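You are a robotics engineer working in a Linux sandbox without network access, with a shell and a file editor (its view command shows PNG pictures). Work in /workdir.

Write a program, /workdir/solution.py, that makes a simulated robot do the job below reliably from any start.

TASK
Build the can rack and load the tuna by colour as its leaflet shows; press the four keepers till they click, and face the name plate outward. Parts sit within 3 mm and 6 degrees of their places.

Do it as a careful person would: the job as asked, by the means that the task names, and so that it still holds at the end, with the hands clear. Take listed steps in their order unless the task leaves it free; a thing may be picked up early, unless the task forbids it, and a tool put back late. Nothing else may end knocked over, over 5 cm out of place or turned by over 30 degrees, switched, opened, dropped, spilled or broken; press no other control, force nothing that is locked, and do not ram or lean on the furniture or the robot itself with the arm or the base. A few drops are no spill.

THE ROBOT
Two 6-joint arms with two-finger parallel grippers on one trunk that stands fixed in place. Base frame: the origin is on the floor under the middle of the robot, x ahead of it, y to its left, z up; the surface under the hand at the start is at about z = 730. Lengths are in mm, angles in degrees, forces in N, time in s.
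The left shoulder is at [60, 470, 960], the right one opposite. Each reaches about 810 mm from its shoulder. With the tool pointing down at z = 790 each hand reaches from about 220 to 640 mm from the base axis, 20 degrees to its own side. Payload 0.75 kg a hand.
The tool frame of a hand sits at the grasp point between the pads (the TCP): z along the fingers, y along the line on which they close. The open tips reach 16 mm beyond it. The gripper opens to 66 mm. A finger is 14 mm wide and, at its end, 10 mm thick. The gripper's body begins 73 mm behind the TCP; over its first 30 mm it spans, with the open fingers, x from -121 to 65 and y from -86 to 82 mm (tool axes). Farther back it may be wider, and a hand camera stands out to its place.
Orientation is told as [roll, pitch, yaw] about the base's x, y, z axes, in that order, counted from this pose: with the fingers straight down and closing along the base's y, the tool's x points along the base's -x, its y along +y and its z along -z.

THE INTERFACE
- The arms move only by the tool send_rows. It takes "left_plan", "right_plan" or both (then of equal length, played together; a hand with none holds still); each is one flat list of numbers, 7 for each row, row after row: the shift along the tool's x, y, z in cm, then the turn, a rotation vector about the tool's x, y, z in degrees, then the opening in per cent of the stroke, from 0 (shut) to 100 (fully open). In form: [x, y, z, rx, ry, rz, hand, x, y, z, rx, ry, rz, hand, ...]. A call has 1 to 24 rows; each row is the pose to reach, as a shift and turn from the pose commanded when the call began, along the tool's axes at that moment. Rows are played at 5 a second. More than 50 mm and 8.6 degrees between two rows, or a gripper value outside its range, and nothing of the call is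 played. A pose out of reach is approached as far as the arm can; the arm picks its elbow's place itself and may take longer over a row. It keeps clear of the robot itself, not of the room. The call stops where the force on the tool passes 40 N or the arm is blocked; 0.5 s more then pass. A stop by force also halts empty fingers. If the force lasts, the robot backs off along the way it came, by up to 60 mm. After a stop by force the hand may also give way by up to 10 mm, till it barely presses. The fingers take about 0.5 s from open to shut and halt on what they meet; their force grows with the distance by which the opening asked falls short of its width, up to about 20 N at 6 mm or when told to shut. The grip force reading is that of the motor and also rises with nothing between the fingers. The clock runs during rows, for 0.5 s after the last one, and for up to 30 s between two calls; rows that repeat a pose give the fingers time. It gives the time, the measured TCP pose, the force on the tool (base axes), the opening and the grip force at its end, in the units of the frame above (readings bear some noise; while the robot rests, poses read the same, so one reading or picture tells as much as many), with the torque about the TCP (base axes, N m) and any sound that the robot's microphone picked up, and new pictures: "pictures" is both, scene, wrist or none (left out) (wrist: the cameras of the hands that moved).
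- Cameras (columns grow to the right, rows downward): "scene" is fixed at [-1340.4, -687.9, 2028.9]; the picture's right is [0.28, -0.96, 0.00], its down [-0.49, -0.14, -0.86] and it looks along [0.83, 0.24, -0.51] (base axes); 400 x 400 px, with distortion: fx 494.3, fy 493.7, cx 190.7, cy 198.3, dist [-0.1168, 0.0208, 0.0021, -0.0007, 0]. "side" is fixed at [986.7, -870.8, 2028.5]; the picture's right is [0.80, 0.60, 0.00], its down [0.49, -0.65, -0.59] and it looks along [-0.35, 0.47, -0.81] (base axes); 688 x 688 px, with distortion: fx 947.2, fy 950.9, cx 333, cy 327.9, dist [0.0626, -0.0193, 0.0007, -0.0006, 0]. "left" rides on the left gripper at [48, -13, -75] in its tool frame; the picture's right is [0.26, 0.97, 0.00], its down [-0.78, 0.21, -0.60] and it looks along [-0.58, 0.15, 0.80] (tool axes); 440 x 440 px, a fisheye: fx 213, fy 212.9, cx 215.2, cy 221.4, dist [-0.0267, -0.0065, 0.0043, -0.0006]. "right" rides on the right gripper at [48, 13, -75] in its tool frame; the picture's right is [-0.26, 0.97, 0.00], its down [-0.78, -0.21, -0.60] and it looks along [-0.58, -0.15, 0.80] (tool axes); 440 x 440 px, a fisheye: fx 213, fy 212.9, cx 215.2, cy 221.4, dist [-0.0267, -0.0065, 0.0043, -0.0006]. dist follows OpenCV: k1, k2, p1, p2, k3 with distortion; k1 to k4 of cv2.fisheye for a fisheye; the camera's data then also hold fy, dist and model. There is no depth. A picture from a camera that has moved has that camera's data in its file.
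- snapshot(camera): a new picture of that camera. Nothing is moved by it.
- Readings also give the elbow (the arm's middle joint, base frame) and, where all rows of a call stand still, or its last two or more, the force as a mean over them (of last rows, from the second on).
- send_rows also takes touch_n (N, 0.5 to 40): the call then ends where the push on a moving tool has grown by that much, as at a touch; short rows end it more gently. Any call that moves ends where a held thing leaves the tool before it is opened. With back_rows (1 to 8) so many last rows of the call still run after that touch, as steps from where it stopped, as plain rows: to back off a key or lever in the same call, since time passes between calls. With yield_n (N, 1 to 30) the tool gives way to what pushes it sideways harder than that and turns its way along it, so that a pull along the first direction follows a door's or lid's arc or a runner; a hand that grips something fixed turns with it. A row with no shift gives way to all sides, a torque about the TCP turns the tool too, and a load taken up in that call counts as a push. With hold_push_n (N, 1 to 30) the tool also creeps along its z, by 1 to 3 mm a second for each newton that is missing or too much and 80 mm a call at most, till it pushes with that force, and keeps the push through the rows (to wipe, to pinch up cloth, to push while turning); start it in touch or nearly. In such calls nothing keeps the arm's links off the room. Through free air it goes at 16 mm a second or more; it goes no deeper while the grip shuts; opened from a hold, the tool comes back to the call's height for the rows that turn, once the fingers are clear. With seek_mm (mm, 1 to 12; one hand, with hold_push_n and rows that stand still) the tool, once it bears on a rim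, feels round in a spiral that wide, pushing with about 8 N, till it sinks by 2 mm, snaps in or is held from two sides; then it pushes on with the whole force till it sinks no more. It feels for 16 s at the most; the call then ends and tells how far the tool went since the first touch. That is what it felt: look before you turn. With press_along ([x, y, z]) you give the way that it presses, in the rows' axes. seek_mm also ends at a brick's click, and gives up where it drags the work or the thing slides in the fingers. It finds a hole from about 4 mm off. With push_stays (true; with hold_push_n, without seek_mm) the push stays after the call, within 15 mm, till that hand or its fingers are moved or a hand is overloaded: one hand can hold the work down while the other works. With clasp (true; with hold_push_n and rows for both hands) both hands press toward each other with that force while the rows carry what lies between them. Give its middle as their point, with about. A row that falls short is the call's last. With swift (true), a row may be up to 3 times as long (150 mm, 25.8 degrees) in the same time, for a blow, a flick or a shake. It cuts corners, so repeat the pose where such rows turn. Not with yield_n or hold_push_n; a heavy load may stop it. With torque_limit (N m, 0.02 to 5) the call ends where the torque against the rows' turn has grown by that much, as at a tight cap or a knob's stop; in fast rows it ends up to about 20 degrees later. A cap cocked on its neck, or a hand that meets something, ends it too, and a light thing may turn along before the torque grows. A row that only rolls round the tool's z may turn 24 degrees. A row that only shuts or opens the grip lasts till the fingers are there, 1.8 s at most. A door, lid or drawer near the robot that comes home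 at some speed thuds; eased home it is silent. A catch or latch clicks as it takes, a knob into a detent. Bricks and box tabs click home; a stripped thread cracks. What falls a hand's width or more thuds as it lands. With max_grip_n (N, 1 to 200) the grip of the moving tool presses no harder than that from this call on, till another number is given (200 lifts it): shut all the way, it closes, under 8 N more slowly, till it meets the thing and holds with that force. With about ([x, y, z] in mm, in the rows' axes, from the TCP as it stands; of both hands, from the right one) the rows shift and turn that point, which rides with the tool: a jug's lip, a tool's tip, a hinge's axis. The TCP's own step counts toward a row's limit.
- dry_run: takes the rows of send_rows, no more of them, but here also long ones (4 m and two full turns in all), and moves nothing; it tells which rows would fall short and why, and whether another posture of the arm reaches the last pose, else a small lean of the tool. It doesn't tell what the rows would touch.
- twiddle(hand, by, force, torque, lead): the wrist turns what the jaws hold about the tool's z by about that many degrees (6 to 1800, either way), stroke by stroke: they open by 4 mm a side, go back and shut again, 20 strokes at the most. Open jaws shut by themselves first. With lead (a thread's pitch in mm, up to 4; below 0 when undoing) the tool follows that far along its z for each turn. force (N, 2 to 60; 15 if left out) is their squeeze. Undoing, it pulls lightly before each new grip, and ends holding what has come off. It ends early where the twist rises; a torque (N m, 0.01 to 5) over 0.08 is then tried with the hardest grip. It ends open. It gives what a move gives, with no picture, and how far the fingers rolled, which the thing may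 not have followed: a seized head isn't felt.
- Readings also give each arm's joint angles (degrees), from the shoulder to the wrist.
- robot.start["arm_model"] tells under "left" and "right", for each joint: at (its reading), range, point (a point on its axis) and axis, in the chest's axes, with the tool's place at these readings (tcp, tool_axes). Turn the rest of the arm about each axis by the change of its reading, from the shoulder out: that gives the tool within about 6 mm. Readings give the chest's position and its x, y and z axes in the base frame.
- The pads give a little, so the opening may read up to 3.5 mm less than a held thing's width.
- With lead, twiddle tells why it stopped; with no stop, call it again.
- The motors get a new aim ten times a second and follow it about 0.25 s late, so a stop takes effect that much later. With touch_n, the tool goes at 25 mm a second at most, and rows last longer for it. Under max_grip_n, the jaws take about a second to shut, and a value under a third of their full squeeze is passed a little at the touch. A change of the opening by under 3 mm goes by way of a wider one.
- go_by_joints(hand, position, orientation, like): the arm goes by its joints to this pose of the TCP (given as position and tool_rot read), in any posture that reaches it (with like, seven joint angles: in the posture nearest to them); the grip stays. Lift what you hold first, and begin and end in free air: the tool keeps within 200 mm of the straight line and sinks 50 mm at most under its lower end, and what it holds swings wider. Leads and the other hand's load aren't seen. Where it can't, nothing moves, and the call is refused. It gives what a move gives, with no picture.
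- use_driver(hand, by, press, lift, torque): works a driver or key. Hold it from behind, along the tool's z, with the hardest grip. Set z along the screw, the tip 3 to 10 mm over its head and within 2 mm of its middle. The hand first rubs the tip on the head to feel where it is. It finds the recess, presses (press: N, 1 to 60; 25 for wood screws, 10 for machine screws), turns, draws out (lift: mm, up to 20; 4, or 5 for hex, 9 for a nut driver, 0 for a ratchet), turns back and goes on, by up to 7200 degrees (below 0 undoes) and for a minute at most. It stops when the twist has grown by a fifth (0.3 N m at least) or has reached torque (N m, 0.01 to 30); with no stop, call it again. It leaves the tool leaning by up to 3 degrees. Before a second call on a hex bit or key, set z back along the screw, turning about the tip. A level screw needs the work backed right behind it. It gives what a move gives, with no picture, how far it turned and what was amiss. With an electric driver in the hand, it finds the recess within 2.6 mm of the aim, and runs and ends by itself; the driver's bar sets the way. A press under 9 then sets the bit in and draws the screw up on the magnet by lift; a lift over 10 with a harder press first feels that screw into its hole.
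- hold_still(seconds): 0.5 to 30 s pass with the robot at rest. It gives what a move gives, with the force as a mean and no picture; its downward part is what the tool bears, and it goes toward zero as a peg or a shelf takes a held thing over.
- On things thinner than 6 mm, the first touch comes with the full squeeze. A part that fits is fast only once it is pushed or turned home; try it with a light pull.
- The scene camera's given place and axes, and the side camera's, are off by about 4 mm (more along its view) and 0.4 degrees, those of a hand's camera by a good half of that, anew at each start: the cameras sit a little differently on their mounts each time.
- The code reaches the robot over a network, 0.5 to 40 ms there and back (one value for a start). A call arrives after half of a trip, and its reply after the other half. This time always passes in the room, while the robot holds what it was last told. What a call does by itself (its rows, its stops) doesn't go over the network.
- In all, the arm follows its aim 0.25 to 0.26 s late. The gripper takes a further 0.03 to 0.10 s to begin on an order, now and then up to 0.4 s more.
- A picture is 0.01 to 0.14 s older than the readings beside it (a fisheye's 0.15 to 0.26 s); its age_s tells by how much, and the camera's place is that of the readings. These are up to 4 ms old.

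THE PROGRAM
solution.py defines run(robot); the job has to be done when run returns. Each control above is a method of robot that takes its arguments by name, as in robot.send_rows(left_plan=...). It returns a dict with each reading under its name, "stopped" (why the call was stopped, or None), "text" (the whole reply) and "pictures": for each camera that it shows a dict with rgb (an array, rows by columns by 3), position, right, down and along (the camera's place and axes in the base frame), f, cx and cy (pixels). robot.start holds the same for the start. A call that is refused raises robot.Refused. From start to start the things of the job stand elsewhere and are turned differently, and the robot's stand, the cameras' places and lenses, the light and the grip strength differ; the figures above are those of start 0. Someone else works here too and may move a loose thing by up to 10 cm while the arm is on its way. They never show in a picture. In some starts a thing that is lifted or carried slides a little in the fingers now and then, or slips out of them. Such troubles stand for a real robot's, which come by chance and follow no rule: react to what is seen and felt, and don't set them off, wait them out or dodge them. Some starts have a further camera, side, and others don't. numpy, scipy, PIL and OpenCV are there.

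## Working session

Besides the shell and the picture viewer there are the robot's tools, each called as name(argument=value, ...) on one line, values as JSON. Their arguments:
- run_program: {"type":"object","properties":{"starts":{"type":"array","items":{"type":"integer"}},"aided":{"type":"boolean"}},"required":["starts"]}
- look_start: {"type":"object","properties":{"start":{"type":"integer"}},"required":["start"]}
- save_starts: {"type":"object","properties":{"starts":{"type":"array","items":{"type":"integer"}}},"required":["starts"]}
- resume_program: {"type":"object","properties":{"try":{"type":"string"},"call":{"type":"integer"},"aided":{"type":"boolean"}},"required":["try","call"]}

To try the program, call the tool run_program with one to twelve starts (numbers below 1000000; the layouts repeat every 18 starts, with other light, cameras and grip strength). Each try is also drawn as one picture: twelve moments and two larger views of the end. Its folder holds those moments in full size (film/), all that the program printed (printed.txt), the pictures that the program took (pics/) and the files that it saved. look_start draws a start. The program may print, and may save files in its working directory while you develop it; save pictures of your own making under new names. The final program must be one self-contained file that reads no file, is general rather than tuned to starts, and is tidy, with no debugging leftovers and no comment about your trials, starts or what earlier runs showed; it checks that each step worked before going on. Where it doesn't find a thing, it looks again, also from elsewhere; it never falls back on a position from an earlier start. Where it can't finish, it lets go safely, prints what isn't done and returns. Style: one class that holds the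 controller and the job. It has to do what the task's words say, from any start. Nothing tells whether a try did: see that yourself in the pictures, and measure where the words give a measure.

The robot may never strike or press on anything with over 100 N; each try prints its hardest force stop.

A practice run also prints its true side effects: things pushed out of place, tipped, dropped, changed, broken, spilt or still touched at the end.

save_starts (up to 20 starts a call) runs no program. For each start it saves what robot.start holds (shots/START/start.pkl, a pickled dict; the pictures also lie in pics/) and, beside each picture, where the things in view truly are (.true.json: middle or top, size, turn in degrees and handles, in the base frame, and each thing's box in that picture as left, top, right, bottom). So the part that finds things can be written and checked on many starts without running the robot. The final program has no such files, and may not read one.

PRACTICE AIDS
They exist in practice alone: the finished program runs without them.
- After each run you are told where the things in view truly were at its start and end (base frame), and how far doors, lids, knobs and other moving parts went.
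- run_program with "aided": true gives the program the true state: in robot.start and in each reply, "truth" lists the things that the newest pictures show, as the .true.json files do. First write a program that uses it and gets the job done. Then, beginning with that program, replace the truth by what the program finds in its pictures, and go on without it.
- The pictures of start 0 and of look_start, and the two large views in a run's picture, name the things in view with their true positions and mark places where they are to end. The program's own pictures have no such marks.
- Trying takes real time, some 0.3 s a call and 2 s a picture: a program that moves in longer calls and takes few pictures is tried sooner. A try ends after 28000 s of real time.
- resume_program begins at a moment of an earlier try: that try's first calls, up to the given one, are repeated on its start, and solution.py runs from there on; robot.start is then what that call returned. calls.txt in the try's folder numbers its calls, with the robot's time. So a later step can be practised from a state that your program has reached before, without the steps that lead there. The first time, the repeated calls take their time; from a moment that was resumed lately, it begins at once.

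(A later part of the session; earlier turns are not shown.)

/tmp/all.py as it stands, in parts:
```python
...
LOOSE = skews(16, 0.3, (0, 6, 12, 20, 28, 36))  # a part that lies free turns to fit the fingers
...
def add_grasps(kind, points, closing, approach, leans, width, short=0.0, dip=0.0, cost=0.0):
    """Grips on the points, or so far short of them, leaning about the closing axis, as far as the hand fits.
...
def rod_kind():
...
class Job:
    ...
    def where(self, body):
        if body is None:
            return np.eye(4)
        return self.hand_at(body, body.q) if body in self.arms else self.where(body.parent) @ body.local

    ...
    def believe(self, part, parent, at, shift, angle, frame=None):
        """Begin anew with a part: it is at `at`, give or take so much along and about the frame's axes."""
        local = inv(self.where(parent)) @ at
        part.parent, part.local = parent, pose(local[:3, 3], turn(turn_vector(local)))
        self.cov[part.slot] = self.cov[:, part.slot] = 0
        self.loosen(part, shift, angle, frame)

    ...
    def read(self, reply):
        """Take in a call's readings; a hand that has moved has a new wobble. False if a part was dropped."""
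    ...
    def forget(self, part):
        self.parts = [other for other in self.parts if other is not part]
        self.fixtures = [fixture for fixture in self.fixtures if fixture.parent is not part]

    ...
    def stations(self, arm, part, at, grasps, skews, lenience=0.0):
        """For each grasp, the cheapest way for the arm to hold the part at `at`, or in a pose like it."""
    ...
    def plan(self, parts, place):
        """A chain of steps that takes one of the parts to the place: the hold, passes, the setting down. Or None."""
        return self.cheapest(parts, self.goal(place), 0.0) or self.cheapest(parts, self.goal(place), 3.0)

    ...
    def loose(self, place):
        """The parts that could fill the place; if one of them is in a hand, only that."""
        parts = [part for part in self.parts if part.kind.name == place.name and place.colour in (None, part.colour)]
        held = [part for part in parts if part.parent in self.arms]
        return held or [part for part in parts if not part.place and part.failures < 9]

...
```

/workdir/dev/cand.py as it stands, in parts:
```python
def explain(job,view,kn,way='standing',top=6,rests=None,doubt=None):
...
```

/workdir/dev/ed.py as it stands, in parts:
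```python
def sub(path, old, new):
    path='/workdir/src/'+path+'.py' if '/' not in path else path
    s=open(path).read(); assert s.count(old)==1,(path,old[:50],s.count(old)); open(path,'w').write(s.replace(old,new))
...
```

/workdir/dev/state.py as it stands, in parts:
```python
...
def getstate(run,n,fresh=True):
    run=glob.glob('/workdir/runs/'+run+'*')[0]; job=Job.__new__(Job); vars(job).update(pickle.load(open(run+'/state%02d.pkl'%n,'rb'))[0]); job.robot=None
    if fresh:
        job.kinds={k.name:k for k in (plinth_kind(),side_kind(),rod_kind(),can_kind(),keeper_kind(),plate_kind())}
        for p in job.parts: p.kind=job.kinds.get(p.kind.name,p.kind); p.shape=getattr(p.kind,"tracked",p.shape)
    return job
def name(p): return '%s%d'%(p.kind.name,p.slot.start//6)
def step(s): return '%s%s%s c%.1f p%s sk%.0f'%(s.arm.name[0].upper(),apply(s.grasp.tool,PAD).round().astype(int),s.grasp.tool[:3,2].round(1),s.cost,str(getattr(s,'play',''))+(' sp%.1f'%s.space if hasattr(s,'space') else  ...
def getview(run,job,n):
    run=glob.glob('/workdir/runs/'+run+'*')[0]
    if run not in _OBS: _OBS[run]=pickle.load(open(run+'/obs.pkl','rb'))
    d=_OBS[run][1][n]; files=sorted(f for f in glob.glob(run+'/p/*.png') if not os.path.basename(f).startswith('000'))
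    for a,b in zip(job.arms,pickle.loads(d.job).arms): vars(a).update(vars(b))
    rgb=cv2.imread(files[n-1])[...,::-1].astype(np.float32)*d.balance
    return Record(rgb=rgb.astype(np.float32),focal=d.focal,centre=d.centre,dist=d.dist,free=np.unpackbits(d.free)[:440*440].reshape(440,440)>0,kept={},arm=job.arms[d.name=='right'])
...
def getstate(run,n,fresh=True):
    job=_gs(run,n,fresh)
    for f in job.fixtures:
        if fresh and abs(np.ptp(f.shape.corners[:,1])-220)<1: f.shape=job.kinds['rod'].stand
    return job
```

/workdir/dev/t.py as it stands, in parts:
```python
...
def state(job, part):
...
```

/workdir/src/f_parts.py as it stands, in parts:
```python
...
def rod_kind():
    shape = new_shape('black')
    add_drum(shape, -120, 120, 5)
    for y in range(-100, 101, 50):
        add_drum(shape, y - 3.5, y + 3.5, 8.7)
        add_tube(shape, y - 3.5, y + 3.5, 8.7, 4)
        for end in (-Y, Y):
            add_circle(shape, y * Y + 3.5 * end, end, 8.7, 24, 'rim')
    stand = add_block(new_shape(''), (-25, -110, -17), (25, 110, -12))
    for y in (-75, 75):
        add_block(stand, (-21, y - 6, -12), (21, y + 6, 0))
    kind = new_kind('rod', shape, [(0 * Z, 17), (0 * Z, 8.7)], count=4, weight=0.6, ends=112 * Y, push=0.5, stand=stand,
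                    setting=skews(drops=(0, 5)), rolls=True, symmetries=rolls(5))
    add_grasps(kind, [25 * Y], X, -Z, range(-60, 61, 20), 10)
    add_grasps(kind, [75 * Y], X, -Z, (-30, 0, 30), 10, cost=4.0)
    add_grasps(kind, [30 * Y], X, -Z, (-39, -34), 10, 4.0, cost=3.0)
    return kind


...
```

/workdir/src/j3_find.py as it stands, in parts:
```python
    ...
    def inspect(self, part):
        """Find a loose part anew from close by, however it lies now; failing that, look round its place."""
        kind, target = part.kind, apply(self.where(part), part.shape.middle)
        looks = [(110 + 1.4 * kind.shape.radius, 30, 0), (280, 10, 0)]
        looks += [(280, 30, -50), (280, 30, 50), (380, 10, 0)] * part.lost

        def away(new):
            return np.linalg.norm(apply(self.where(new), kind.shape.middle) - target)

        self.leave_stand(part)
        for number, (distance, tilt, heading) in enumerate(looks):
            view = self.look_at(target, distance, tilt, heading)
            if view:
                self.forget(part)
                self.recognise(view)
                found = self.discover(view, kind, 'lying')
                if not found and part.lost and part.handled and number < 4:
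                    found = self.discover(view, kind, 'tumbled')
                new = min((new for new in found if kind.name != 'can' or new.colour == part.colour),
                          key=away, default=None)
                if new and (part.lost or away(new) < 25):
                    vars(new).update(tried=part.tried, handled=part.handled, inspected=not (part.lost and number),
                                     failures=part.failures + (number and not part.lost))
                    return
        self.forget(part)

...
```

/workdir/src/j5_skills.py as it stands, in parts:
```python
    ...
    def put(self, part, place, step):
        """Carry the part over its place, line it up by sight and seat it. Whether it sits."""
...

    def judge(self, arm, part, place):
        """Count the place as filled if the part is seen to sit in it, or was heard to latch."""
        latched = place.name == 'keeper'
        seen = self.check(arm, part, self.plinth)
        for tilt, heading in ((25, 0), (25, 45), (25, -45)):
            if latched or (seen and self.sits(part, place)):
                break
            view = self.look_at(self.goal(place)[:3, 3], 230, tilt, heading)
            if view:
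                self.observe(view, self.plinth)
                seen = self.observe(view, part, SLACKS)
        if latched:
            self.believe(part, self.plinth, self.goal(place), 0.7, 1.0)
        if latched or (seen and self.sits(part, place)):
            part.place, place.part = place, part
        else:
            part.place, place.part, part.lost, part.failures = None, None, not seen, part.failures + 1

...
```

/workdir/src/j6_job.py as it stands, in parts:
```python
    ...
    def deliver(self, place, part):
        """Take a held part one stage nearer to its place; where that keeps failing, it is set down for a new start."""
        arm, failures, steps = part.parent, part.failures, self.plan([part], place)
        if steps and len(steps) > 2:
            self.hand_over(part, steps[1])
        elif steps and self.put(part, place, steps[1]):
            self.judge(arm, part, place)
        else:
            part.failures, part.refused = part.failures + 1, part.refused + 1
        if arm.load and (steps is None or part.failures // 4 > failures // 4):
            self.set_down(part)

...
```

View /workdir/v/a.png

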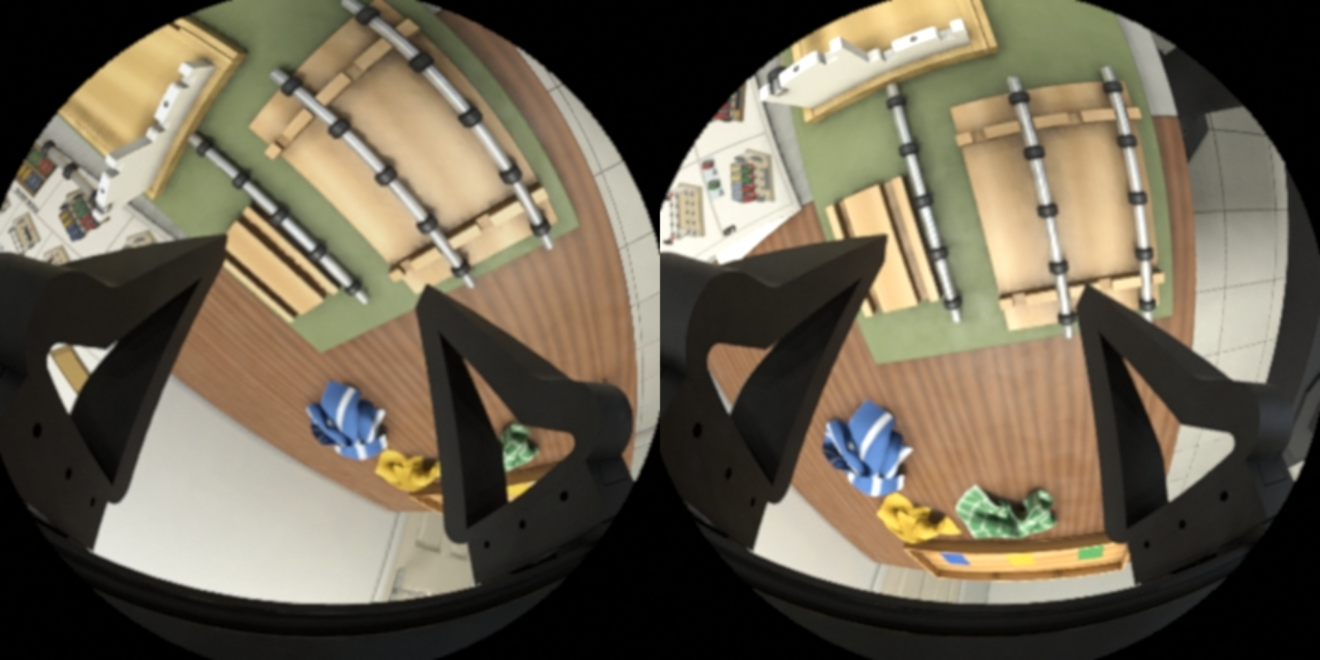

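```bash
cd /workdir; grep -n "PAD\b.*=\|^TIP\|TIP *=" src/*.py | head; cat > /tmp/a.py <<'E'
exec(open('/workdir/dev/state.py').read())
job=getstate('026_start1841',5)
rod=[p for p in job.parts if p.kind.name=='rod' and not p.place][0]
at=job.where(rod)
for short in (0,3,5):
  for y in (25,75,112):
    k=rod_kind(); k.grasps=[]; add_grasps(k,[y*Y],X,-Z,range(-60,61,10),10,short)
    for arm in job.arms:
        s=job.stations(arm,rod,at,k.grasps,LOOSE,3.0) if k.grasps else []
        if s: print(short,y,[step(x)+str((at@x.tool)[:3,3].round()) for x in s[:3]])
E
time python /tmp/a.py
```

```text
src/e_hand.py:6:PAD, TIP = np.array([3.5, 0.0, 7.0]), 15.7  # the middle of the grip; how far the fingers reach
3 75 ['L[ 0 74  3][ 0.   0.3 -0.9] c6.2 p6.0 sk0[543. 117. 759.]', 'L[ 0 74  3][ 0.   0.5 -0.9] c6.6 p6.0 sk0[543. 119. 758.]', 'L[ 0 74  3][ 0.   0.2 -1. ] c5.8 p6.0 sk0[543. 116. 760.]']
3 112 ['L[  0 111   3][ 0.   0.3 -0.9] c8.6 p6.0 sk0[541.  74. 762.]', 'L[  0 112   3][ 0.  0. -1.] c8.0 p6.0 sk0[548. 294. 760.]', 'L[  0 111   3][ 0.   0.2 -1. ] c8.1 p6.0 sk0[548. 299. 761.]']
5 75 ['L[ 0 72  4][ 0.   0.5 -0.9] c5.5 p6.0 sk0[543. 120. 760.]', 'L[ 0 73  5][ 0.   0.3 -0.9] c4.6 p22.0 sk0[543. 118. 761.]', 'L[ 0 74  5][ 0.   0.2 -1. ] c4.5 p22.0 sk0[543. 116. 762.]']
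5 112 ['L[  0 110   5][ 0.   0.3 -0.9] c7.2 p6.0 sk0[548. 297. 763.]', 'L[  0 112   5][ 0.  0. -1.] c6.5 p22.0 sk0[548. 294. 762.]', 'L[  0 111   5][ 0.   0.2 -1. ] c7.0 p6.0 sk0[548. 299. 763.]']
real	0m51.895s
user	0m33.759s
sys	0m17.582s
```

```bash
cd /workdir; cat > /tmp/a.py <<'E'
exec(open('/workdir/dev/state.py').read())
job=getstate('026_start1840',4)
print(job.where(job.plinth)[:3,3].round())
for p in list(job.parts):
    if p.kind.name=='rod': print(name(p),p.place and p.place.number,job.where(p)[:3,3].round())
p3=job.places[3].part; job.forget(p3)
for n in (98,99,100,101,102):
    v=getview('026_start1840',job,n); print(n)
    explain(job,v,'rod','tumbled',top=3)
E
time python /tmp/a.py; tail -5 runs/026_start1840/printed.txt | cut -c1-600
```

```text
[589. -53. 762.]
rod34 2 [656. -54. 830.]
rod35 None [493. 219. 759.]
rod36 3 [608. -55. 830.]
98
  rest 1 [-132.  228.   -6.] yaw 176 merit 0.83 seen 70 paint 0.94 weakest 0.82  part view 0.35 
  rest 1 [-138.  179.  -10.] yaw -7 merit 0.61 seen 95 paint 0.65 weakest 0.03  part view 0.54 
  rest 1 [57. 14. 30.] yaw 164 merit 0.49 seen 99 paint 0.89 weakest 0.30 taken part view 0.65 
99
  rest 1 [58. 58. 54.] yaw -8 merit 0.65 seen 189 paint 0.96 weakest 0.55   view 0.84 
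  rest 1 [63. 55. 42.] yaw -5 merit 0.54 seen 154 paint 0.86 weakest 0.41 taken  view 0.75 
  rest 1 [74. 99. 59.] yaw -17 merit 0.42 seen 119 paint 0.72 weakest 0.29 taken  view 0.69 
100
  rest 1 [-131.  225.   -1.] yaw 179 merit 0.77 seen 57 paint 0.91 weakest 0.65  part view 0.39 
  rest 1 [-129.  272.   -2.] yaw -8 merit 0.75 seen 43 paint 0.97 weakest 0.64  part view 0.20 
  rest 1 [-129.  274.   -1.] yaw -179 merit 0.71 seen 53 paint 0.97 weakest 0.63  part view 0.31 
101
  rest 1 [55. 63. 61.] yaw -9 merit 0.81 seen 149 paint 1.00 weakest 0.73  part view 0.83 
  rest 1 [55. 62. 61.] yaw 6 merit 0.79 seen 142 paint 1.00 weakest 0.64  part view 0.79 
  rest 1 [55. 63. 61.] yaw 175 merit 0.77 seen 127 paint 1.00 weakest 0.63  part view 0.83 
102
  rest 1 [58. 62. 56.] yaw 176 merit 0.69 seen 124 paint 0.96 weakest 0.56   view 0.92 
  rest 1 [55. 62. 60.] yaw 176 merit 0.69 seen 113 paint 0.93 weakest 0.49   view 0.98 
  rest 1 [59. 62. 54.] yaw -10 merit 0.68 seen 118 paint 0.98 weakest 0.50   view 0.91 
done 5 421 cpu 426 wall 2127
real	0m11.203s
user	0m20.868s
sys	0m0.505s
```

```bash
cd /workdir; cat > /tmp/e.py <<'E'
exec(open('/workdir/dev/ed.py').read())
sub('f_parts.py',"""    add_grasps(kind, [30 * Y], X, -Z, (-39, -34), 10, 4.0, cost=3.0)
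""","""    add_grasps(kind, [30 * Y], X, -Z, (-39, -34), 10, 4.0, cost=3.0)
    add_grasps(kind, [25 * Y, 63 * Y], X, -Z, (-20, 0, 20), 10, 4.5, cost=9.0)
""")
sub('j3_find.py',"if not found and part.lost and part.handled and number < 4:","if not found and part.lost and part.handled and distance < 300 + kind.shape.radius:")
sub('j5_skills.py',"""    def judge(self, arm, part, place):""",'''    def fell_in(self, part, place):
        """Whether the part was lost right over its place; if so, it is first looked for in there."""
        goal = self.goal(place)
        over = part.lost and place.name != 'keeper' and np.linalg.norm((self.where(part) - goal)[:2, 3]) < 20
        if over:
            self.believe(part, self.plinth, goal, 1.5, 1.5)
        return over

    def judge(self, arm, part, place):''')
sub('j5_skills.py',"            part.place, place.part = place, part\n","            part.place, place.part, part.lost = place, part, False\n")
sub('j6_job.py',"elif steps and self.put(part, place, steps[1]):","elif steps and (self.put(part, place, steps[1]) or self.fell_in(part, place)):")
E
cat dev/ed.py; python /tmp/e.py; diff -r old/src026 src; nproc; ls -d runs/02[345]* | wc -l
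```

```text
def sub(path, old, new):
    path='/workdir/src/'+path+'.py' if '/' not in path else path
    s=open(path).read(); assert s.count(old)==1,(path,old[:50],s.count(old)); open(path,'w').write(s.replace(old,new))
def span(path, a, b, new):
    path='/workdir/src/'+path+'.py' if '/' not in path else path
    s=open(path).read(); i=s.index(a); j=s.index(b,i) if b else len(s); open(path,'w').write(s[:i]+new+s[j:])
2
22Traceback (most recent call last):
  File "/tmp/e.py", line 2, in <module>
    sub('f_parts.py',"""    add_grasps(kind, [30 * Y], X, -Z, (-39, -34), 10, 4.0, cost=3.0)
    ~~~^^^^^^^^^^^^^^^^^^^^^^^^^^^^^^^^^^^^^^^^^^^^^^^^^^^^^^^^^^^^^^^^^^^^^^^^^^^^^^^^^^^^^
    ""","""    add_grasps(kind, [30 * Y], X, -Z, (-39, -34), 10, 4.0, cost=3.0)
    ^^^^^^^^^^^^^^^^^^^^^^^^^^^^^^^^^^^^^^^^^^^^^^^^^^^^^^^^^^^^^^^^^^^^^^^^^^^
        add_grasps(kind, [25 * Y, 63 * Y], X, -Z, (-20, 0, 20), 10, 4.5, cost=9.0)
        ^^^^^^^^^^^^^^^^^^^^^^^^^^^^^^^^^^^^^^^^^^^^^^^^^^^^^^^^^^^^^^^^^^^^^^^^^^
    """)
    ^^^^
  File "<string>", line 3, in sub
FileNotFoundError: [Errno 2] No such file or directory: '/workdir/src/f_parts.py.py'
```

```bash
cd /workdir; sed -i "s/\.py',/',/" /tmp/e.py; sed -i "1s/.*/exec(open('\/workdir\/dev\/ed.py').read())/" /tmp/e.py; python /tmp/e.py; diff -r old/src026 src; cat > /tmp/a.py <<'E'
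exec(open('/workdir/dev/state.py').read())
job=getstate('026_start1841',5)
rod=[p for p in job.parts if p.kind.name=='rod' and not p.place][0]
import time; t=time.process_time(); s=job.plan([rod],job.places[5]); print(s and [step(x) for x in s], time.process_time()-t)
E
OMP_NUM_THREADS=1 OPENBLAS_NUM_THREADS=1 python /tmp/a.py
```

```text
diff -r old/src026/f_parts.py src/f_parts.py
144a145
>     add_grasps(kind, [25 * Y, 63 * Y], X, -Z, (-20, 0, 20), 10, 4.5, cost=9.0)
diff -r old/src026/j3_find.py src/j3_find.py
171c171
<                 if not found and part.lost and part.handled and number < 4:
---
>                 if not found and part.lost and part.handled and distance < 300 + kind.shape.radius:
diff -r old/src026/j5_skills.py src/j5_skills.py
225a226,233
>     def fell_in(self, part, place):
>         """Whether the part was lost right over its place; if so, it is first looked for in there."""
>         goal = self.goal(place)
>         over = part.lost and place.name != 'keeper' and np.linalg.norm((self.where(part) - goal)[:2, 3]) < 20
>         if over:
>             self.believe(part, self.plinth, goal, 1.5, 1.5)
>         return over
> 
240c248
<             part.place, place.part = place, part
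---
>             part.place, place.part, part.lost = place, part, False
diff -r old/src026/j6_job.py src/j6_job.py
40c40
<         elif steps and self.put(part, place, steps[1]):
---
>         elif steps and (self.put(part, place, steps[1]) or self.fell_in(part, place)):
['L[ 0 63  4][ 0.  0. -1.] c18.1 p6.0 sk0', 'R[ 0 25  0][ 0.  0. -1.] c3.2 p16 sk0', 'R[ 0 25  0][ 0.  0. -1.] c1.8 p22.0 sk0'] 12.107923528
```

```bash
cd /workdir; cat > /tmp/a.py <<'E'
exec(open('/workdir/dev/state.py').read())
import time
seen=set(); runs=[]
for r in sorted(glob.glob('/workdir/runs/02[345]_*')):
    n=int(r.split('start')[1])%18
    if n not in seen: seen.add(n); runs.append((n,os.path.basename(r)))
for n,r in runs[int(sys.argv[1])::2]:
    out=[]
    for k in (2,3,4,5):
        job=getstate(r,k); t=time.process_time()
        s=job.plan(job.loose(job.places[k]),job.places[k])
        out.append('None' if not s else ''.join(x.arm.name[0].upper()+('*' if x.grasp.cost>=9 else '') for x in s)+'%.0f/%.0fs'%(sum(x.cost for x in s),time.process_time()-t))
    print(n,out,flush=True)
E
export OMP_NUM_THREADS=1 OPENBLAS_NUM_THREADS=1; (python /tmp/a.py 0 > /tmp/o0 2>&1 & python /tmp/a.py 1 > /tmp/o1 2>&1; wait); cat /tmp/o0 /tmp/o1
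```

```text
0 ['LRR8/12s', 'LRR8/8s', 'LRR8/5s', 'LL7/3s']
2 ['RR7/12s', 'LL7/9s', 'LL8/6s', 'LL7/3s']
6 ['LL6/12s', 'LL5/8s', 'LL6/6s', 'LL5/3s']
8 ['RR7/13s', 'LL7/10s', 'LL9/8s', 'LL10/5s']
10 ['LL5/13s', 'LL5/9s', 'LL6/7s', 'LL6/3s']
Traceback (most recent call last):
  File "/tmp/a.py", line 11, in <module>
    s=job.plan(job.loose(job.places[k]),job.places[k])
  File "/tmp/all.py", line 1635, in plan
    return self.cheapest(parts, self.goal(place), 0.0) or self.cheapest(parts, self.goal(place), 3.0)
           ~~~~~~~~~~~~~^^^^^^^^^^^^^^^^^^^^^^^^^^^^^^
  File "/tmp/all.py", line 1638, in cheapest
    part, kind = parts[0], parts[0].kind
                 ~~~~~^^^
IndexError: list index out of range
1 ['LL5/12s', 'LL5/9s', 'LL5/7s', 'LL6/3s']
5 ['LL8/12s', 'LL6/9s', 'LL7/6s', 'LL6/3s']
7 ['LL7/12s', 'LL6/9s', 'LL7/6s', 'LL6/3s']
9 ['RR7/14s', 'LL7/9s', 'LL8/6s', 'LL7/3s']
11 ['LL5/13s', 'LL5/10s', 'LL6/8s', 'LL6/5s']
14 ['LL5/14s', 'LL5/9s', 'LL6/7s', 'LL5/5s']
3 ['LL5/16s', 'LL6/8s', 'LL20/8s', 'LL14/4s']
12 ['LRR8/10s', 'LL7/7s', 'LL8/5s', 'LL7/3s']
17 ['RR7/12s', 'LL7/9s', 'LL8/7s', 'LL7/3s']
```

```bash
cd /workdir; grep -n -A3 "^CAP = 800" runs/026_start1841/solution.py | cut -c1-300; cat dev/build.py
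```

```text
2065:CAP = 800
2066-CAP=420; ONLY=(0,1,2,3,4,5); SLIPS={0:.25,1:.25,2:.6,3:.6,4:.6,5:.6}
2067-T0 = time.time()
2068-class Tap:
import sys,glob
text=''.join(open(p).read() for p in sorted(glob.glob('/workdir/src/*.py')))
if len(sys.argv)>1: text+=open('/workdir/dev/t.py').read().replace('#CONFIG',sys.argv[1])
open('/workdir/solution.py','w').write(text); compile(text,'solution.py','exec')
```

```bash
cd /workdir; python dev/build.py "CAP=400; ONLY=(0,1,2,3,4,5); SLIPS={0:.25,1:.25,2:.6,3:.6,4:.6,5:.6}"; cp -r src old/src027
```

```text
(no output)
```

run_program(starts=[1841,1875,1840], aided=true)

```text
start 1841: the program ran to its end; ended at 702 s after 291 calls; force stops 0; side effects: none; picture: runs/027_start1841/film.png
truly, at the start (base frame, mm): bamboo plinth middle [536.0, -55.0, 752.0], turned -90.0 degrees; stepped side middle [564.0, 227.0, 789.0], turned -180.0 degrees; stepped side middle [616.0, 227.0, 789.0], turned -180.0 degrees; collared rod middle [358.0, 227.0, 759.0], turned -90.0 degrees; collared rod middle [398.0, 227.0, 759.0], turned -90.0 degrees; collared rod middle [438.0, 227.0, 759.0], turned -90.0 degrees; collared rod middle [478.0, 227.0, 759.0], turned -90.0 degrees; small tuna can middle [374.0, -368.0, 778.0], turned -180.0 degrees; small tuna can middle [484.0, -306.0, 778.0], turned -180.0 degrees; small tuna can middle [374.0, -244.0, 778.0], turned -180.0 degrees; small tuna can middle [374.0, -430.0, 778.0], turned -180.0 degrees; small tuna can middle [484.0, -368.0, 778.0], turned -180.0 degrees; small tuna can middle [374.0, -306.0, 778.0], turned -180.0 degrees; small tuna can middle [484.0, -244.0, 778.0], turned -180.0 degrees; small tuna can middle [484.0, -430.0, 778.0], turned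 -180.0 degrees; name plate middle [375.0, -55.0, 764.0], turned -90.0 degrees
truly, at the end (base frame, mm): bamboo plinth middle [536.0, -55.0, 752.0], turned -90.0 degrees; stepped side middle [541.0, -167.0, 793.0], turned -90.0 degrees; stepped side middle [541.0, 57.0, 793.0], turned -90.0 degrees; collared rod middle [526.0, -55.0, 785.0], turned -90.0 degrees; collared rod middle [477.0, -56.0, 785.0], turned -90.0 degrees; collared rod middle [555.0, -55.0, 830.0], turned -90.0 degrees; collared rod middle [603.0, -56.0, 830.0], turned 90.0 degrees; small tuna can middle [374.0, -368.0, 778.0], turned -180.0 degrees; small tuna can middle [484.0, -306.0, 778.0], turned -180.0 degrees; small tuna can middle [374.0, -244.0, 778.0], turned -180.0 degrees; small tuna can middle [374.0, -430.0, 778.0], turned -180.0 degrees; small tuna can middle [484.0, -368.0, 778.0], turned -180.0 degrees; small tuna can middle [374.0, -306.0, 778.0], turned -180.0 degrees; small tuna can middle [484.0, -244.0, 778.0], turned -180.0 degrees; small tuna can middle [484.0, -430.0, 778.0], turned -180.0 degrees; name plate middle [375.0, -55.0, 764.0], turned -90.0 degrees
done 6 291 cpu 313 wall 1070

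start 1875: the program ran to its end; ended at 305 s after 148 calls; force stops 0; side effects: none; picture: runs/027_start1875/film.png
truly, at the start (base frame, mm): bamboo plinth middle [500.0, 6.0, 752.0], turned 95.0 degrees; stepped side middle [510.0, 301.0, 789.0], turned 180.0 degrees; stepped side middle [562.0, 300.0, 789.0], turned 180.0 degrees; collared rod middle [304.0, 303.0, 759.0], turned -90.0 degrees; collared rod middle [344.0, 302.0, 759.0], turned -90.0 degrees; collared rod middle [384.0, 302.0, 759.0], turned -90.0 degrees; collared rod middle [424.0, 302.0, 759.0], turned -90.0 degrees; small tuna can middle [315.0, -293.0, 778.0], turned 180.0 degrees; small tuna can middle [425.0, -231.0, 778.0], turned 180.0 degrees; small tuna can middle [316.0, -169.0, 778.0], turned 180.0 degrees; small tuna can middle [314.0, -355.0, 778.0], turned 180.0 degrees; small tuna can middle [425.0, -293.0, 778.0], turned 180.0 degrees; small tuna can middle [315.0, -231.0, 778.0], turned 180.0 degrees; small tuna can middle [426.0, -169.0, 778.0], turned 180.0 degrees; small tuna can middle [424.0, -355.0, 778.0], turned 180.0 degrees; name plate middle [319.0, 20.0, 764.0], turned -90.0 degrees
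truly, at the end (base frame, mm): bamboo plinth middle [500.0, 6.0, 752.0], turned 95.0 degrees; stepped side middle [486.0, 118.0, 793.0], turned 95.0 degrees; stepped side middle [506.0, -105.0, 793.0], turned 95.0 degrees; collared rod middle [481.0, 6.0, 830.0], turned 95.0 degrees; collared rod middle [433.0, 1.0, 830.0], turned -85.0 degrees; collared rod middle [511.0, 8.0, 785.0], turned -85.0 degrees; collared rod middle [559.0, 11.0, 785.0], turned -85.0 degrees; small tuna can middle [315.0, -293.0, 778.0], turned 180.0 degrees; small tuna can middle [425.0, -231.0, 778.0], turned 180.0 degrees; small tuna can middle [316.0, -169.0, 778.0], turned 180.0 degrees; small tuna can middle [314.0, -355.0, 778.0], turned 180.0 degrees; small tuna can middle [425.0, -293.0, 778.0], turned 180.0 degrees; small tuna can middle [315.0, -231.0, 778.0], turned 180.0 degrees; small tuna can middle [426.0, -169.0, 778.0], turned 180.0 degrees; small tuna can middle [424.0, -355.0, 778.0], turned 180.0 degrees; name plate middle [319.0, 20.0, 764.0], turned -90.0 degrees
done 6 148 cpu 101 wall 484

start 1840: the program ran to its end; ended at 992 s after 322 calls; force stops 0; side effects: none; picture: runs/027_start1840/film.png
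truly, at the start (base frame, mm): bamboo plinth middle [586.0, -55.0, 752.0], turned -90.0 degrees; stepped side middle [614.0, 227.0, 789.0], turned 180.0 degrees; stepped side middle [666.0, 227.0, 789.0], turned 180.0 degrees; collared rod middle [408.0, 227.0, 759.0], turned -90.0 degrees; collared rod middle [448.0, 227.0, 759.0], turned -90.0 degrees; collared rod middle [488.0, 227.0, 759.0], turned -90.0 degrees; collared rod middle [528.0, 227.0, 759.0], turned -90.0 degrees; small tuna can middle [424.0, -368.0, 778.0], turned 180.0 degrees; small tuna can middle [534.0, -306.0, 778.0], turned 180.0 degrees; small tuna can middle [424.0, -244.0, 778.0], turned 180.0 degrees; small tuna can middle [424.0, -430.0, 778.0], turned 180.0 degrees; small tuna can middle [534.0, -368.0, 778.0], turned 180.0 degrees; small tuna can middle [424.0, -306.0, 778.0], turned 180.0 degrees; small tuna can middle [534.0, -244.0, 778.0], turned 180.0 degrees; small tuna can middle [534.0, -430.0, 778.0], turned 180.0 degrees; name plate middle [425.0, -55.0, 764.0], turned -90.0 degrees
truly, at the end (base frame, mm): bamboo plinth middle [586.0, -55.0, 752.0], turned -90.0 degrees; stepped side middle [590.0, -167.0, 793.0], turned -90.0 degrees; stepped side middle [614.0, 161.0, 748.0], turned -159.0 degrees; collared rod middle [408.0, 227.0, 759.0], turned -90.0 degrees; collared rod middle [448.0, 227.0, 759.0], turned -90.0 degrees; collared rod middle [488.0, 227.0, 759.0], turned -90.0 degrees; collared rod middle [528.0, 228.0, 759.0], turned -90.0 degrees; small tuna can middle [424.0, -368.0, 778.0], turned 180.0 degrees; small tuna can middle [534.0, -306.0, 778.0], turned 180.0 degrees; small tuna can middle [424.0, -244.0, 778.0], turned 180.0 degrees; small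 tuna can middle [424.0, -430.0, 778.0], turned 180.0 degrees; small tuna can middle [534.0, -368.0, 778.0], turned 180.0 degrees; small tuna can middle [424.0, -306.0, 778.0], turned 180.0 degrees; small tuna can middle [534.0, -244.0, 778.0], turned 180.0 degrees; small tuna can middle [534.0, -430.0, 778.0], turned 180.0 degrees; name plate middle [425.0, -55.0, 764.0], turned -90.0 degrees
Not done: side at [4.0, 112.0], rod at [67.0, 0.0], rod at [19.0, 0.0], rod at [-11.0, 0.0], rod at [-59.0, 0.0], keeper at [43.0, 112.0], keeper at [43.0, -112.0], keeper at [-35.0, 112.0], keeper at [-35.0, -112.0], plate at [-84.0, 0.0], blue can at [43.0, 25.0], blue can at [43.0, 75.0], yellow can at [43.0, -25.0], yellow can at [43.0, -75.0], red can at [-35.0, 25.0], red can at [-35.0, 75.0], green can at [-35.0, -25.0], green can at [-35.0, -75.0]
done 1 322 cpu 494 wall 1482
```

```bash
cd /workdir; for r in runs/027*; do cp -r $r/pics $r/p; done; grep -c SLIP runs/027*/log.txt; sed -n '/SLIP/,$p' runs/027_start1840/log.txt | grep -v "look_over\|forget" | cut -c1-200 | head -70
```

```text
runs/027_start1840/log.txt:1
runs/027_start1841/log.txt:3
runs/027_start1875/log.txt:1
 72 p22   192s   TEST SLIP at (35 256 122) rel plinth
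 73 p22   193s   !! send_rows None ['heard: thud']
 74 p22   194s   lose L -> None 
 74 p22   194s   travel L (610 78 849) -> False 
 74 p22   194s  inspect side21
 76 p23   197s   discover view side -> [side25] (606 164 749)0.84
 76 p23   197s  plan [side25] #1side -> [L[(39 0 70)](0.0 0.0 -1.0) c13.9 play10.0, R[(62 0 58)](-1.0 0.0 -0.3) c5.7 play16, L[(14 0 60)](0.9 0.0 -0.5) c4.2 play16, L[(14 0 60)](0.9 0.0 -0.5) c1.3 pla
 76 p23   197s  pick L[(39 0 70)](0.0 0.0 -1.0) c13.9 play10.0
 78 p24   211s   check L side25 -> True share 0.93 errP (-1.0 2.7 -1.6) tilt 73
 80 p25   213s   check L side25 -> True share 0.82 errP (-1.3 2.3 -1.6) tilt 73
 84 p25   218s   grab side25 L[(39 0 70)](0.0 0.0 -1.0) c13.9 play10.0 -> False width 26.8
 84 p25   218s  inspect side25
 86 p26   221s   discover view side -> [side26] (609 167 748)0.90
 86 p26   221s  plan [side26] #1side -> [L[(39 0 70)](0.0 0.0 -1.0) c16.8 play15.0, R[(62 0 58)](-1.0 0.0 -0.3) c5.7 play16, L[(14 0 60)](0.9 0.0 -0.5) c4.2 play16, L[(14 0 60)](0.9 0.0 -0.5) c1.3 pla
 86 p26   221s  pick L[(39 0 70)](0.0 0.0 -1.0) c16.8 play15.0
 89 p27   243s   check L side26 -> True share 0.87 errP (-1.2 0.4 0.6) tilt 70
 91 p28   244s   check L side26 -> True share 0.84 errP (-0.8 0.7 -0.0) tilt 71
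 94 p28   248s   grab side26 L[(39 0 70)](0.0 0.0 -1.0) c16.8 play15.0 -> False width 32.9
 94 p28   248s  inspect side26
 96 p29   251s   discover view side -> [side27] (610 169 748)0.90
 96 p29   251s  plan [side27] #1side -> [L[(39 0 70)](0.3 0.0 -1.0) c20.8 play15.0, R[(62 0 58)](-1.0 0.0 -0.3) c6.1 play16, L[(14 0 60)](0.9 0.0 -0.5) c4.2 play16, L[(14 0 60)](0.9 0.0 -0.5) c1.2 pla
 96 p29   251s  pick L[(39 0 70)](0.3 0.0 -1.0) c20.8 play15.0
 99 p30   272s   check L side27 -> True share 0.87 errP (0.1 -0.2 0.5) tilt 71
101 p31   273s   check L side27 -> True share 0.74 errP (-1.6 -0.0 0.2) tilt 71
104 p31   277s   grab side27 L[(39 0 70)](0.3 0.0 -1.0) c20.8 play15.0 -> False width 34.7
104 p31   277s  inspect side27
106 p32   280s   discover view side -> [side28] (611 170 748)0.90
106 p32   280s  plan [side28] #1side -> [L[(39 0 70)](0.7 0.0 -0.7) c30.1 play10.0, L[(39 0 70)](0.7 0.0 -0.7) c5.2 play22.0] 
106 p32   280s  pick L[(39 0 70)](0.7 0.0 -0.7) c30.1 play10.0
109 p33   301s   check L side28 -> True share 0.94 errP (0.1 0.1 -0.0) tilt 71
111 p34   303s   check L side28 -> True share 0.86 errP (-0.7 1.0 -0.1) tilt 83
111 p34   303s   glide L (590 107 769) -> False 
112 p34   305s   grab side28 L[(39 0 70)](0.7 0.0 -0.7) c30.1 play10.0 -> False width 21.5
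112 p34   305s  inspect side28
114 p35   307s   discover view side -> [side29] (626 177 748)0.87
114 p35   307s  plan [side29] #1side -> [L[(14 0 60)](0.3 0.0 -1.0) c28.6 play15.0, R[(62 0 58)](-1.0 0.0 -0.3) c5.5 play16, L[(14 0 60)](0.9 0.0 -0.5) c4.1 play16, L[(14 0 60)](0.9 0.0 -0.5) c1.2 pla
114 p35   307s  pick L[(14 0 60)](0.3 0.0 -1.0) c28.6 play15.0
117 p36   326s   check L side29 -> True share 0.89 errP (0.2 0.5 0.0) tilt 74
119 p37   328s   check L side29 -> True share 0.91 errP (0.1 -0.1 -0.9) tilt 76
123 p37   334s   grab side29 L[(14 0 60)](0.3 0.0 -1.0) c28.6 play15.0 -> False width 38.3
123 p37   334s  inspect side29
127 p39   347s   discover view side -> [side30] (646 188 746)0.63
127 p39   347s  plan [side30] #1side -> [L[(14 0 60)](0.5 0.0 -0.9) c35.6 play15.0, R[(39 0 70)](-1.0 0.0 -0.3) c4.8 play16, L[(14 0 42)](0.7 0.0 -0.7) c3.9 play16, L[(14 0 42)](0.7 0.0 -0.7) c1.1 pla
127 p39   347s  pick L[(14 0 60)](0.5 0.0 -0.9) c35.6 play15.0
129 p40   363s   check L side30 -> True share 0.92 errP (-0.1 0.1 -0.6) tilt 77
133 p41   366s   check L side30 -> False share 0.92 errP (-6.1 0.1 9.4) tilt 90
134 p41   368s   grab side30 L[(14 0 60)](0.5 0.0 -0.9) c35.6 play15.0 -> False width 27.1
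134 p41   368s  inspect side30
136 p42   371s   discover view side -> [side31] (647 193 748)0.89
136 p42   371s  plan [side31] #1side -> None 
136 p42   371s  plan [side31] #1side -> None 
136 p42   371s  inspect side31
138 p43   386s   discover view side -> [side32] (647 193 748)0.88
141 p44   396s   discover view side -> [side33] (371 59 736)0.65
141 p44   396s  plan [side33] #1side -> None  [14s cpu]
141 p44   396s  inspect side33
148 p47   433s   discover view side -> [side34, side35] (376 -319 748)0.61 (375 -258 748)0.64
148 p47   433s  plan [side34, side35] #1side -> [R[(-39 -5 21)](0.0 1.0 0.0) c7.4 play6.0, L[(14 0 60)](0.7 0.0 -0.7) c7.1 play16, L[(14 0 60)](0.7 0.0 -0.7) c1.0 play22.0]  [10s cpu]
148 p47   433s  pick R[(-39 -5 21)](0.0 1.0 0.0) c7.4 play6.0
150 p48   451s   check R side35 -> True share 0.63 errP (-267.3 -92.1 -45.8) tilt 0
154 p49   454s   check R side35 -> False share 0.63 errP (-267.3 -92.1 -45.8) tilt 0
155 p49   456s   grab side35 R[(-39 -5 21)](0.0 1.0 0.0) c7.4 play6.0 -> False width 48.1
155 p49   456s  inspect side35
168 p55   491s   discover view side -> [side36, side37] (372 -304 748)0.81 (371 -272 748)0.81
168 p55   491s  plan [side36, side37] #1side -> [R[(-38 5 21)](-0.3 -1.0 0.0) c5.6 play6.0, L[(14 0 60)](0.7 0.0 -0.7) c7.4 play16, L[(14 0 60)](0.7 0.0 -0.7) c1.0 play22.0]  [8s cpu]
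168 p55   491s  pick R[(-38 5 21)](-0.3 -1.0 0.0) c5.6 play6.0
170 p56   505s   check R side37 -> False share 0.81 errP (-266.4 -106.0 -45.0) tilt 0
171 p56   507s   grab side37 R[(-38 5 21)](-0.3 -1.0 0.0) c5.6 play6.0 -> False width 48.1
171 p56   507s  inspect side37
193 p67   568s   discover view side -> [side38, side39] (411 -221 907)0.77 (404 -213 871)0.88
```

```bash
cd /workdir; sed -n '/SLIP/,$p' runs/027_start1840/log.txt | sed -n '6,14p' | cut -c1-200; S=1.0 W=3 python dev/va.py 027_start1840 23,24,25,41,42,43
```

```text
 76 p23   197s   forget side21 -> None 
 76 p23   197s   discover view side -> [side25] (606 164 749)0.84
 76 p23   197s  plan [side25] #1side -> [L[(39 0 70)](0.0 0.0 -1.0) c13.9 play10.0, R[(62 0 58)](-1.0 0.0 -0.3) c5.7 play16, L[(14 0 60)](0.9 0.0 -0.5) c4.2 play16, L[(14 0 60)](0.9 0.0 -0.5) c1.3 pla
 76 p23   197s  pick L[(39 0 70)](0.0 0.0 -1.0) c13.9 play10.0
 78 p24   211s   check L side25 -> True share 0.93 errP (-1.0 2.7 -1.6) tilt 73
 80 p25   213s   check L side25 -> True share 0.82 errP (-1.3 2.3 -1.6) tilt 73
 84 p25   218s   grab side25 L[(39 0 70)](0.0 0.0 -1.0) c13.9 play10.0 -> False width 26.8
 84 p25   218s  inspect side25
 86 p26   221s   forget side25 -> None 
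23 plinth4 0.41/71[ 0  2 -2] mat5 0.98/256[-1  1  0] side25 0.84/468[0 0 0]
24 side25 0.92/438[-1  0 -1]
25 side25 0.81/302[ 2  3 -2]
41 side30 0.33/396[1 7 2]
42 plinth4 0.98/172[0 0 0] mat5 0.62/301[0 0 0] rod19 0.60/143[0 0 0] rod23 0.62/68[0 0 0] side31 0.89/192[0 0 0]
43 plinth4 0.98/149[0 0 0] mat5 0.63/303[0 0 0] rod19 0.57/150[0 0 0] rod23 0.75/60[0 0 0] side32 0.88/180[0 0 0]
```

View /workdir/v/a.png

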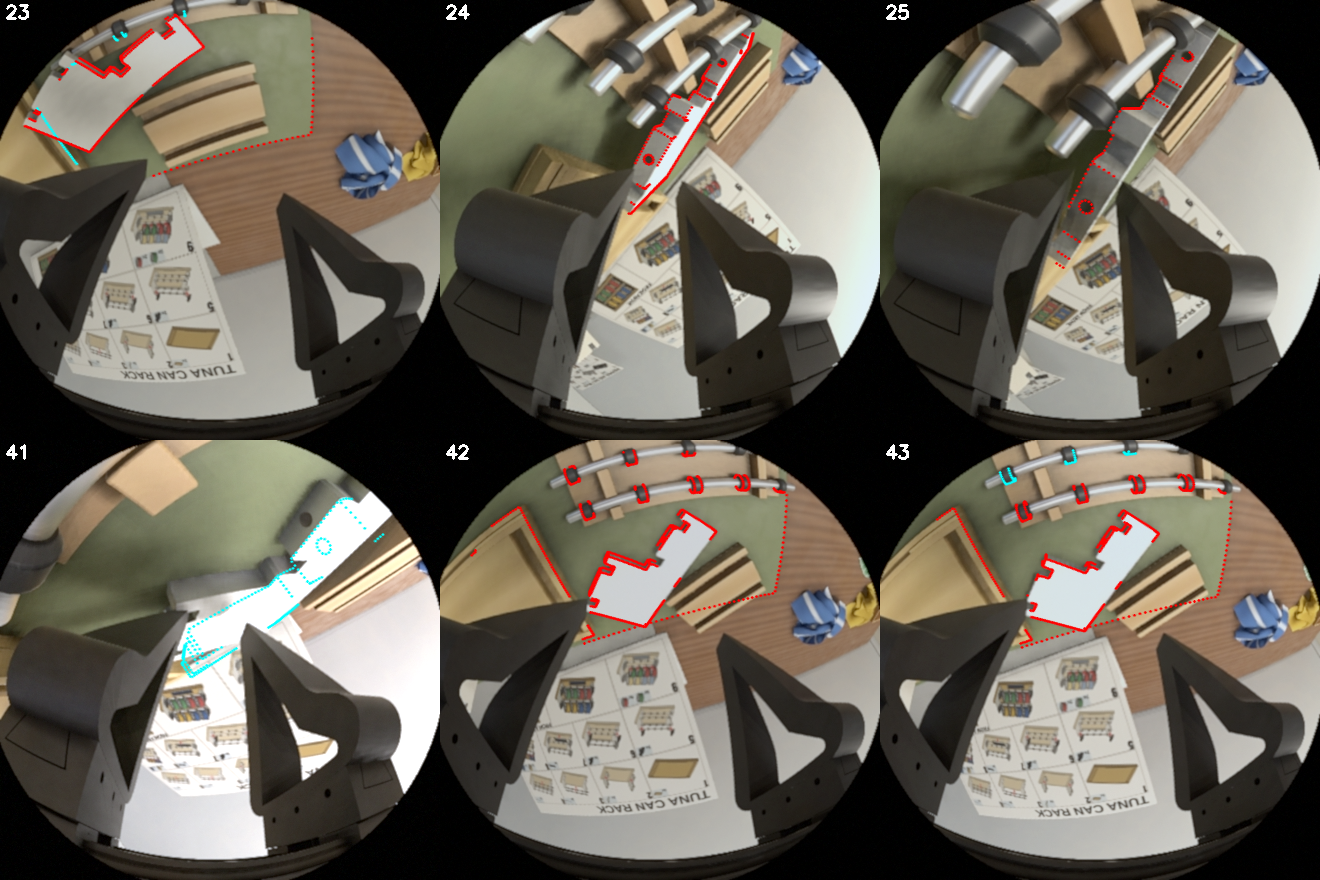

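```bash
cd /workdir; python dev/build.py; wc solution.py; awk 'length>120' solution.py | wc -l; grep -c "^class " solution.py; grep -n "open(\|pickle\|truth\|print(" solution.py; head -30 solution.py; python -m pyflakes solution.py 2>&1 | head; python - <<'E'
import ast,re
src=open('/workdir/solution.py').read(); t=ast.parse(src)
names=[n.name for n in ast.walk(t) if isinstance(n,ast.FunctionDef)]+[x.id for n in t.body if isinstance(n,ast.Assign) for tg in n.targets for x in ast.walk(tg) if isinstance(x,ast.Name)]
print([n for n in names if len(re.findall(r'\b'+n+r'\b',src))<2])
E
md5sum solution.py; cp solution.py old/final028.py
```

```text
  2065  14010 108956 solution.py
0
1
2055:        print('Not done: ' + ', '.join(undone) if undone else 'The rack is built and loaded.')
2063:        print('A call was refused:', refusal)
"""Builds the can rack with two arms and loads it with tuna, in the order of its leaflet.

The parts are found and tracked by fitting their edges in the pictures of the hands' cameras. For each place a search
picks the arm, the grasp and any passes from hand to hand. Every grip and every seating is checked by sight, by the
fingers' opening or by the keeper's click; a part that has slipped or been moved is looked for again.
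"""

import contextlib
import functools
import heapq
import itertools
import math
from types import SimpleNamespace as Record

import cv2
import numpy as np
from scipy.spatial import ConvexHull
from scipy.spatial.distance import cdist
from scipy.spatial.transform import Rotation

X, Y, Z = np.eye(3)
DOWN = np.diag([-1.0, 1.0, -1.0])
TABLE = 730.0


# ---------------------------------------------------------------- poses (4 x 4; mm and degrees)

def unit(v):
    v = np.asarray(v, float)
    return v / (np.linalg.norm(v, axis=-1, keepdims=True) + 1e-12)
python3.13: No module named pyflakes
['run', '__init__']
5af8a629550f603439e623693bfafedc  solution.py
```

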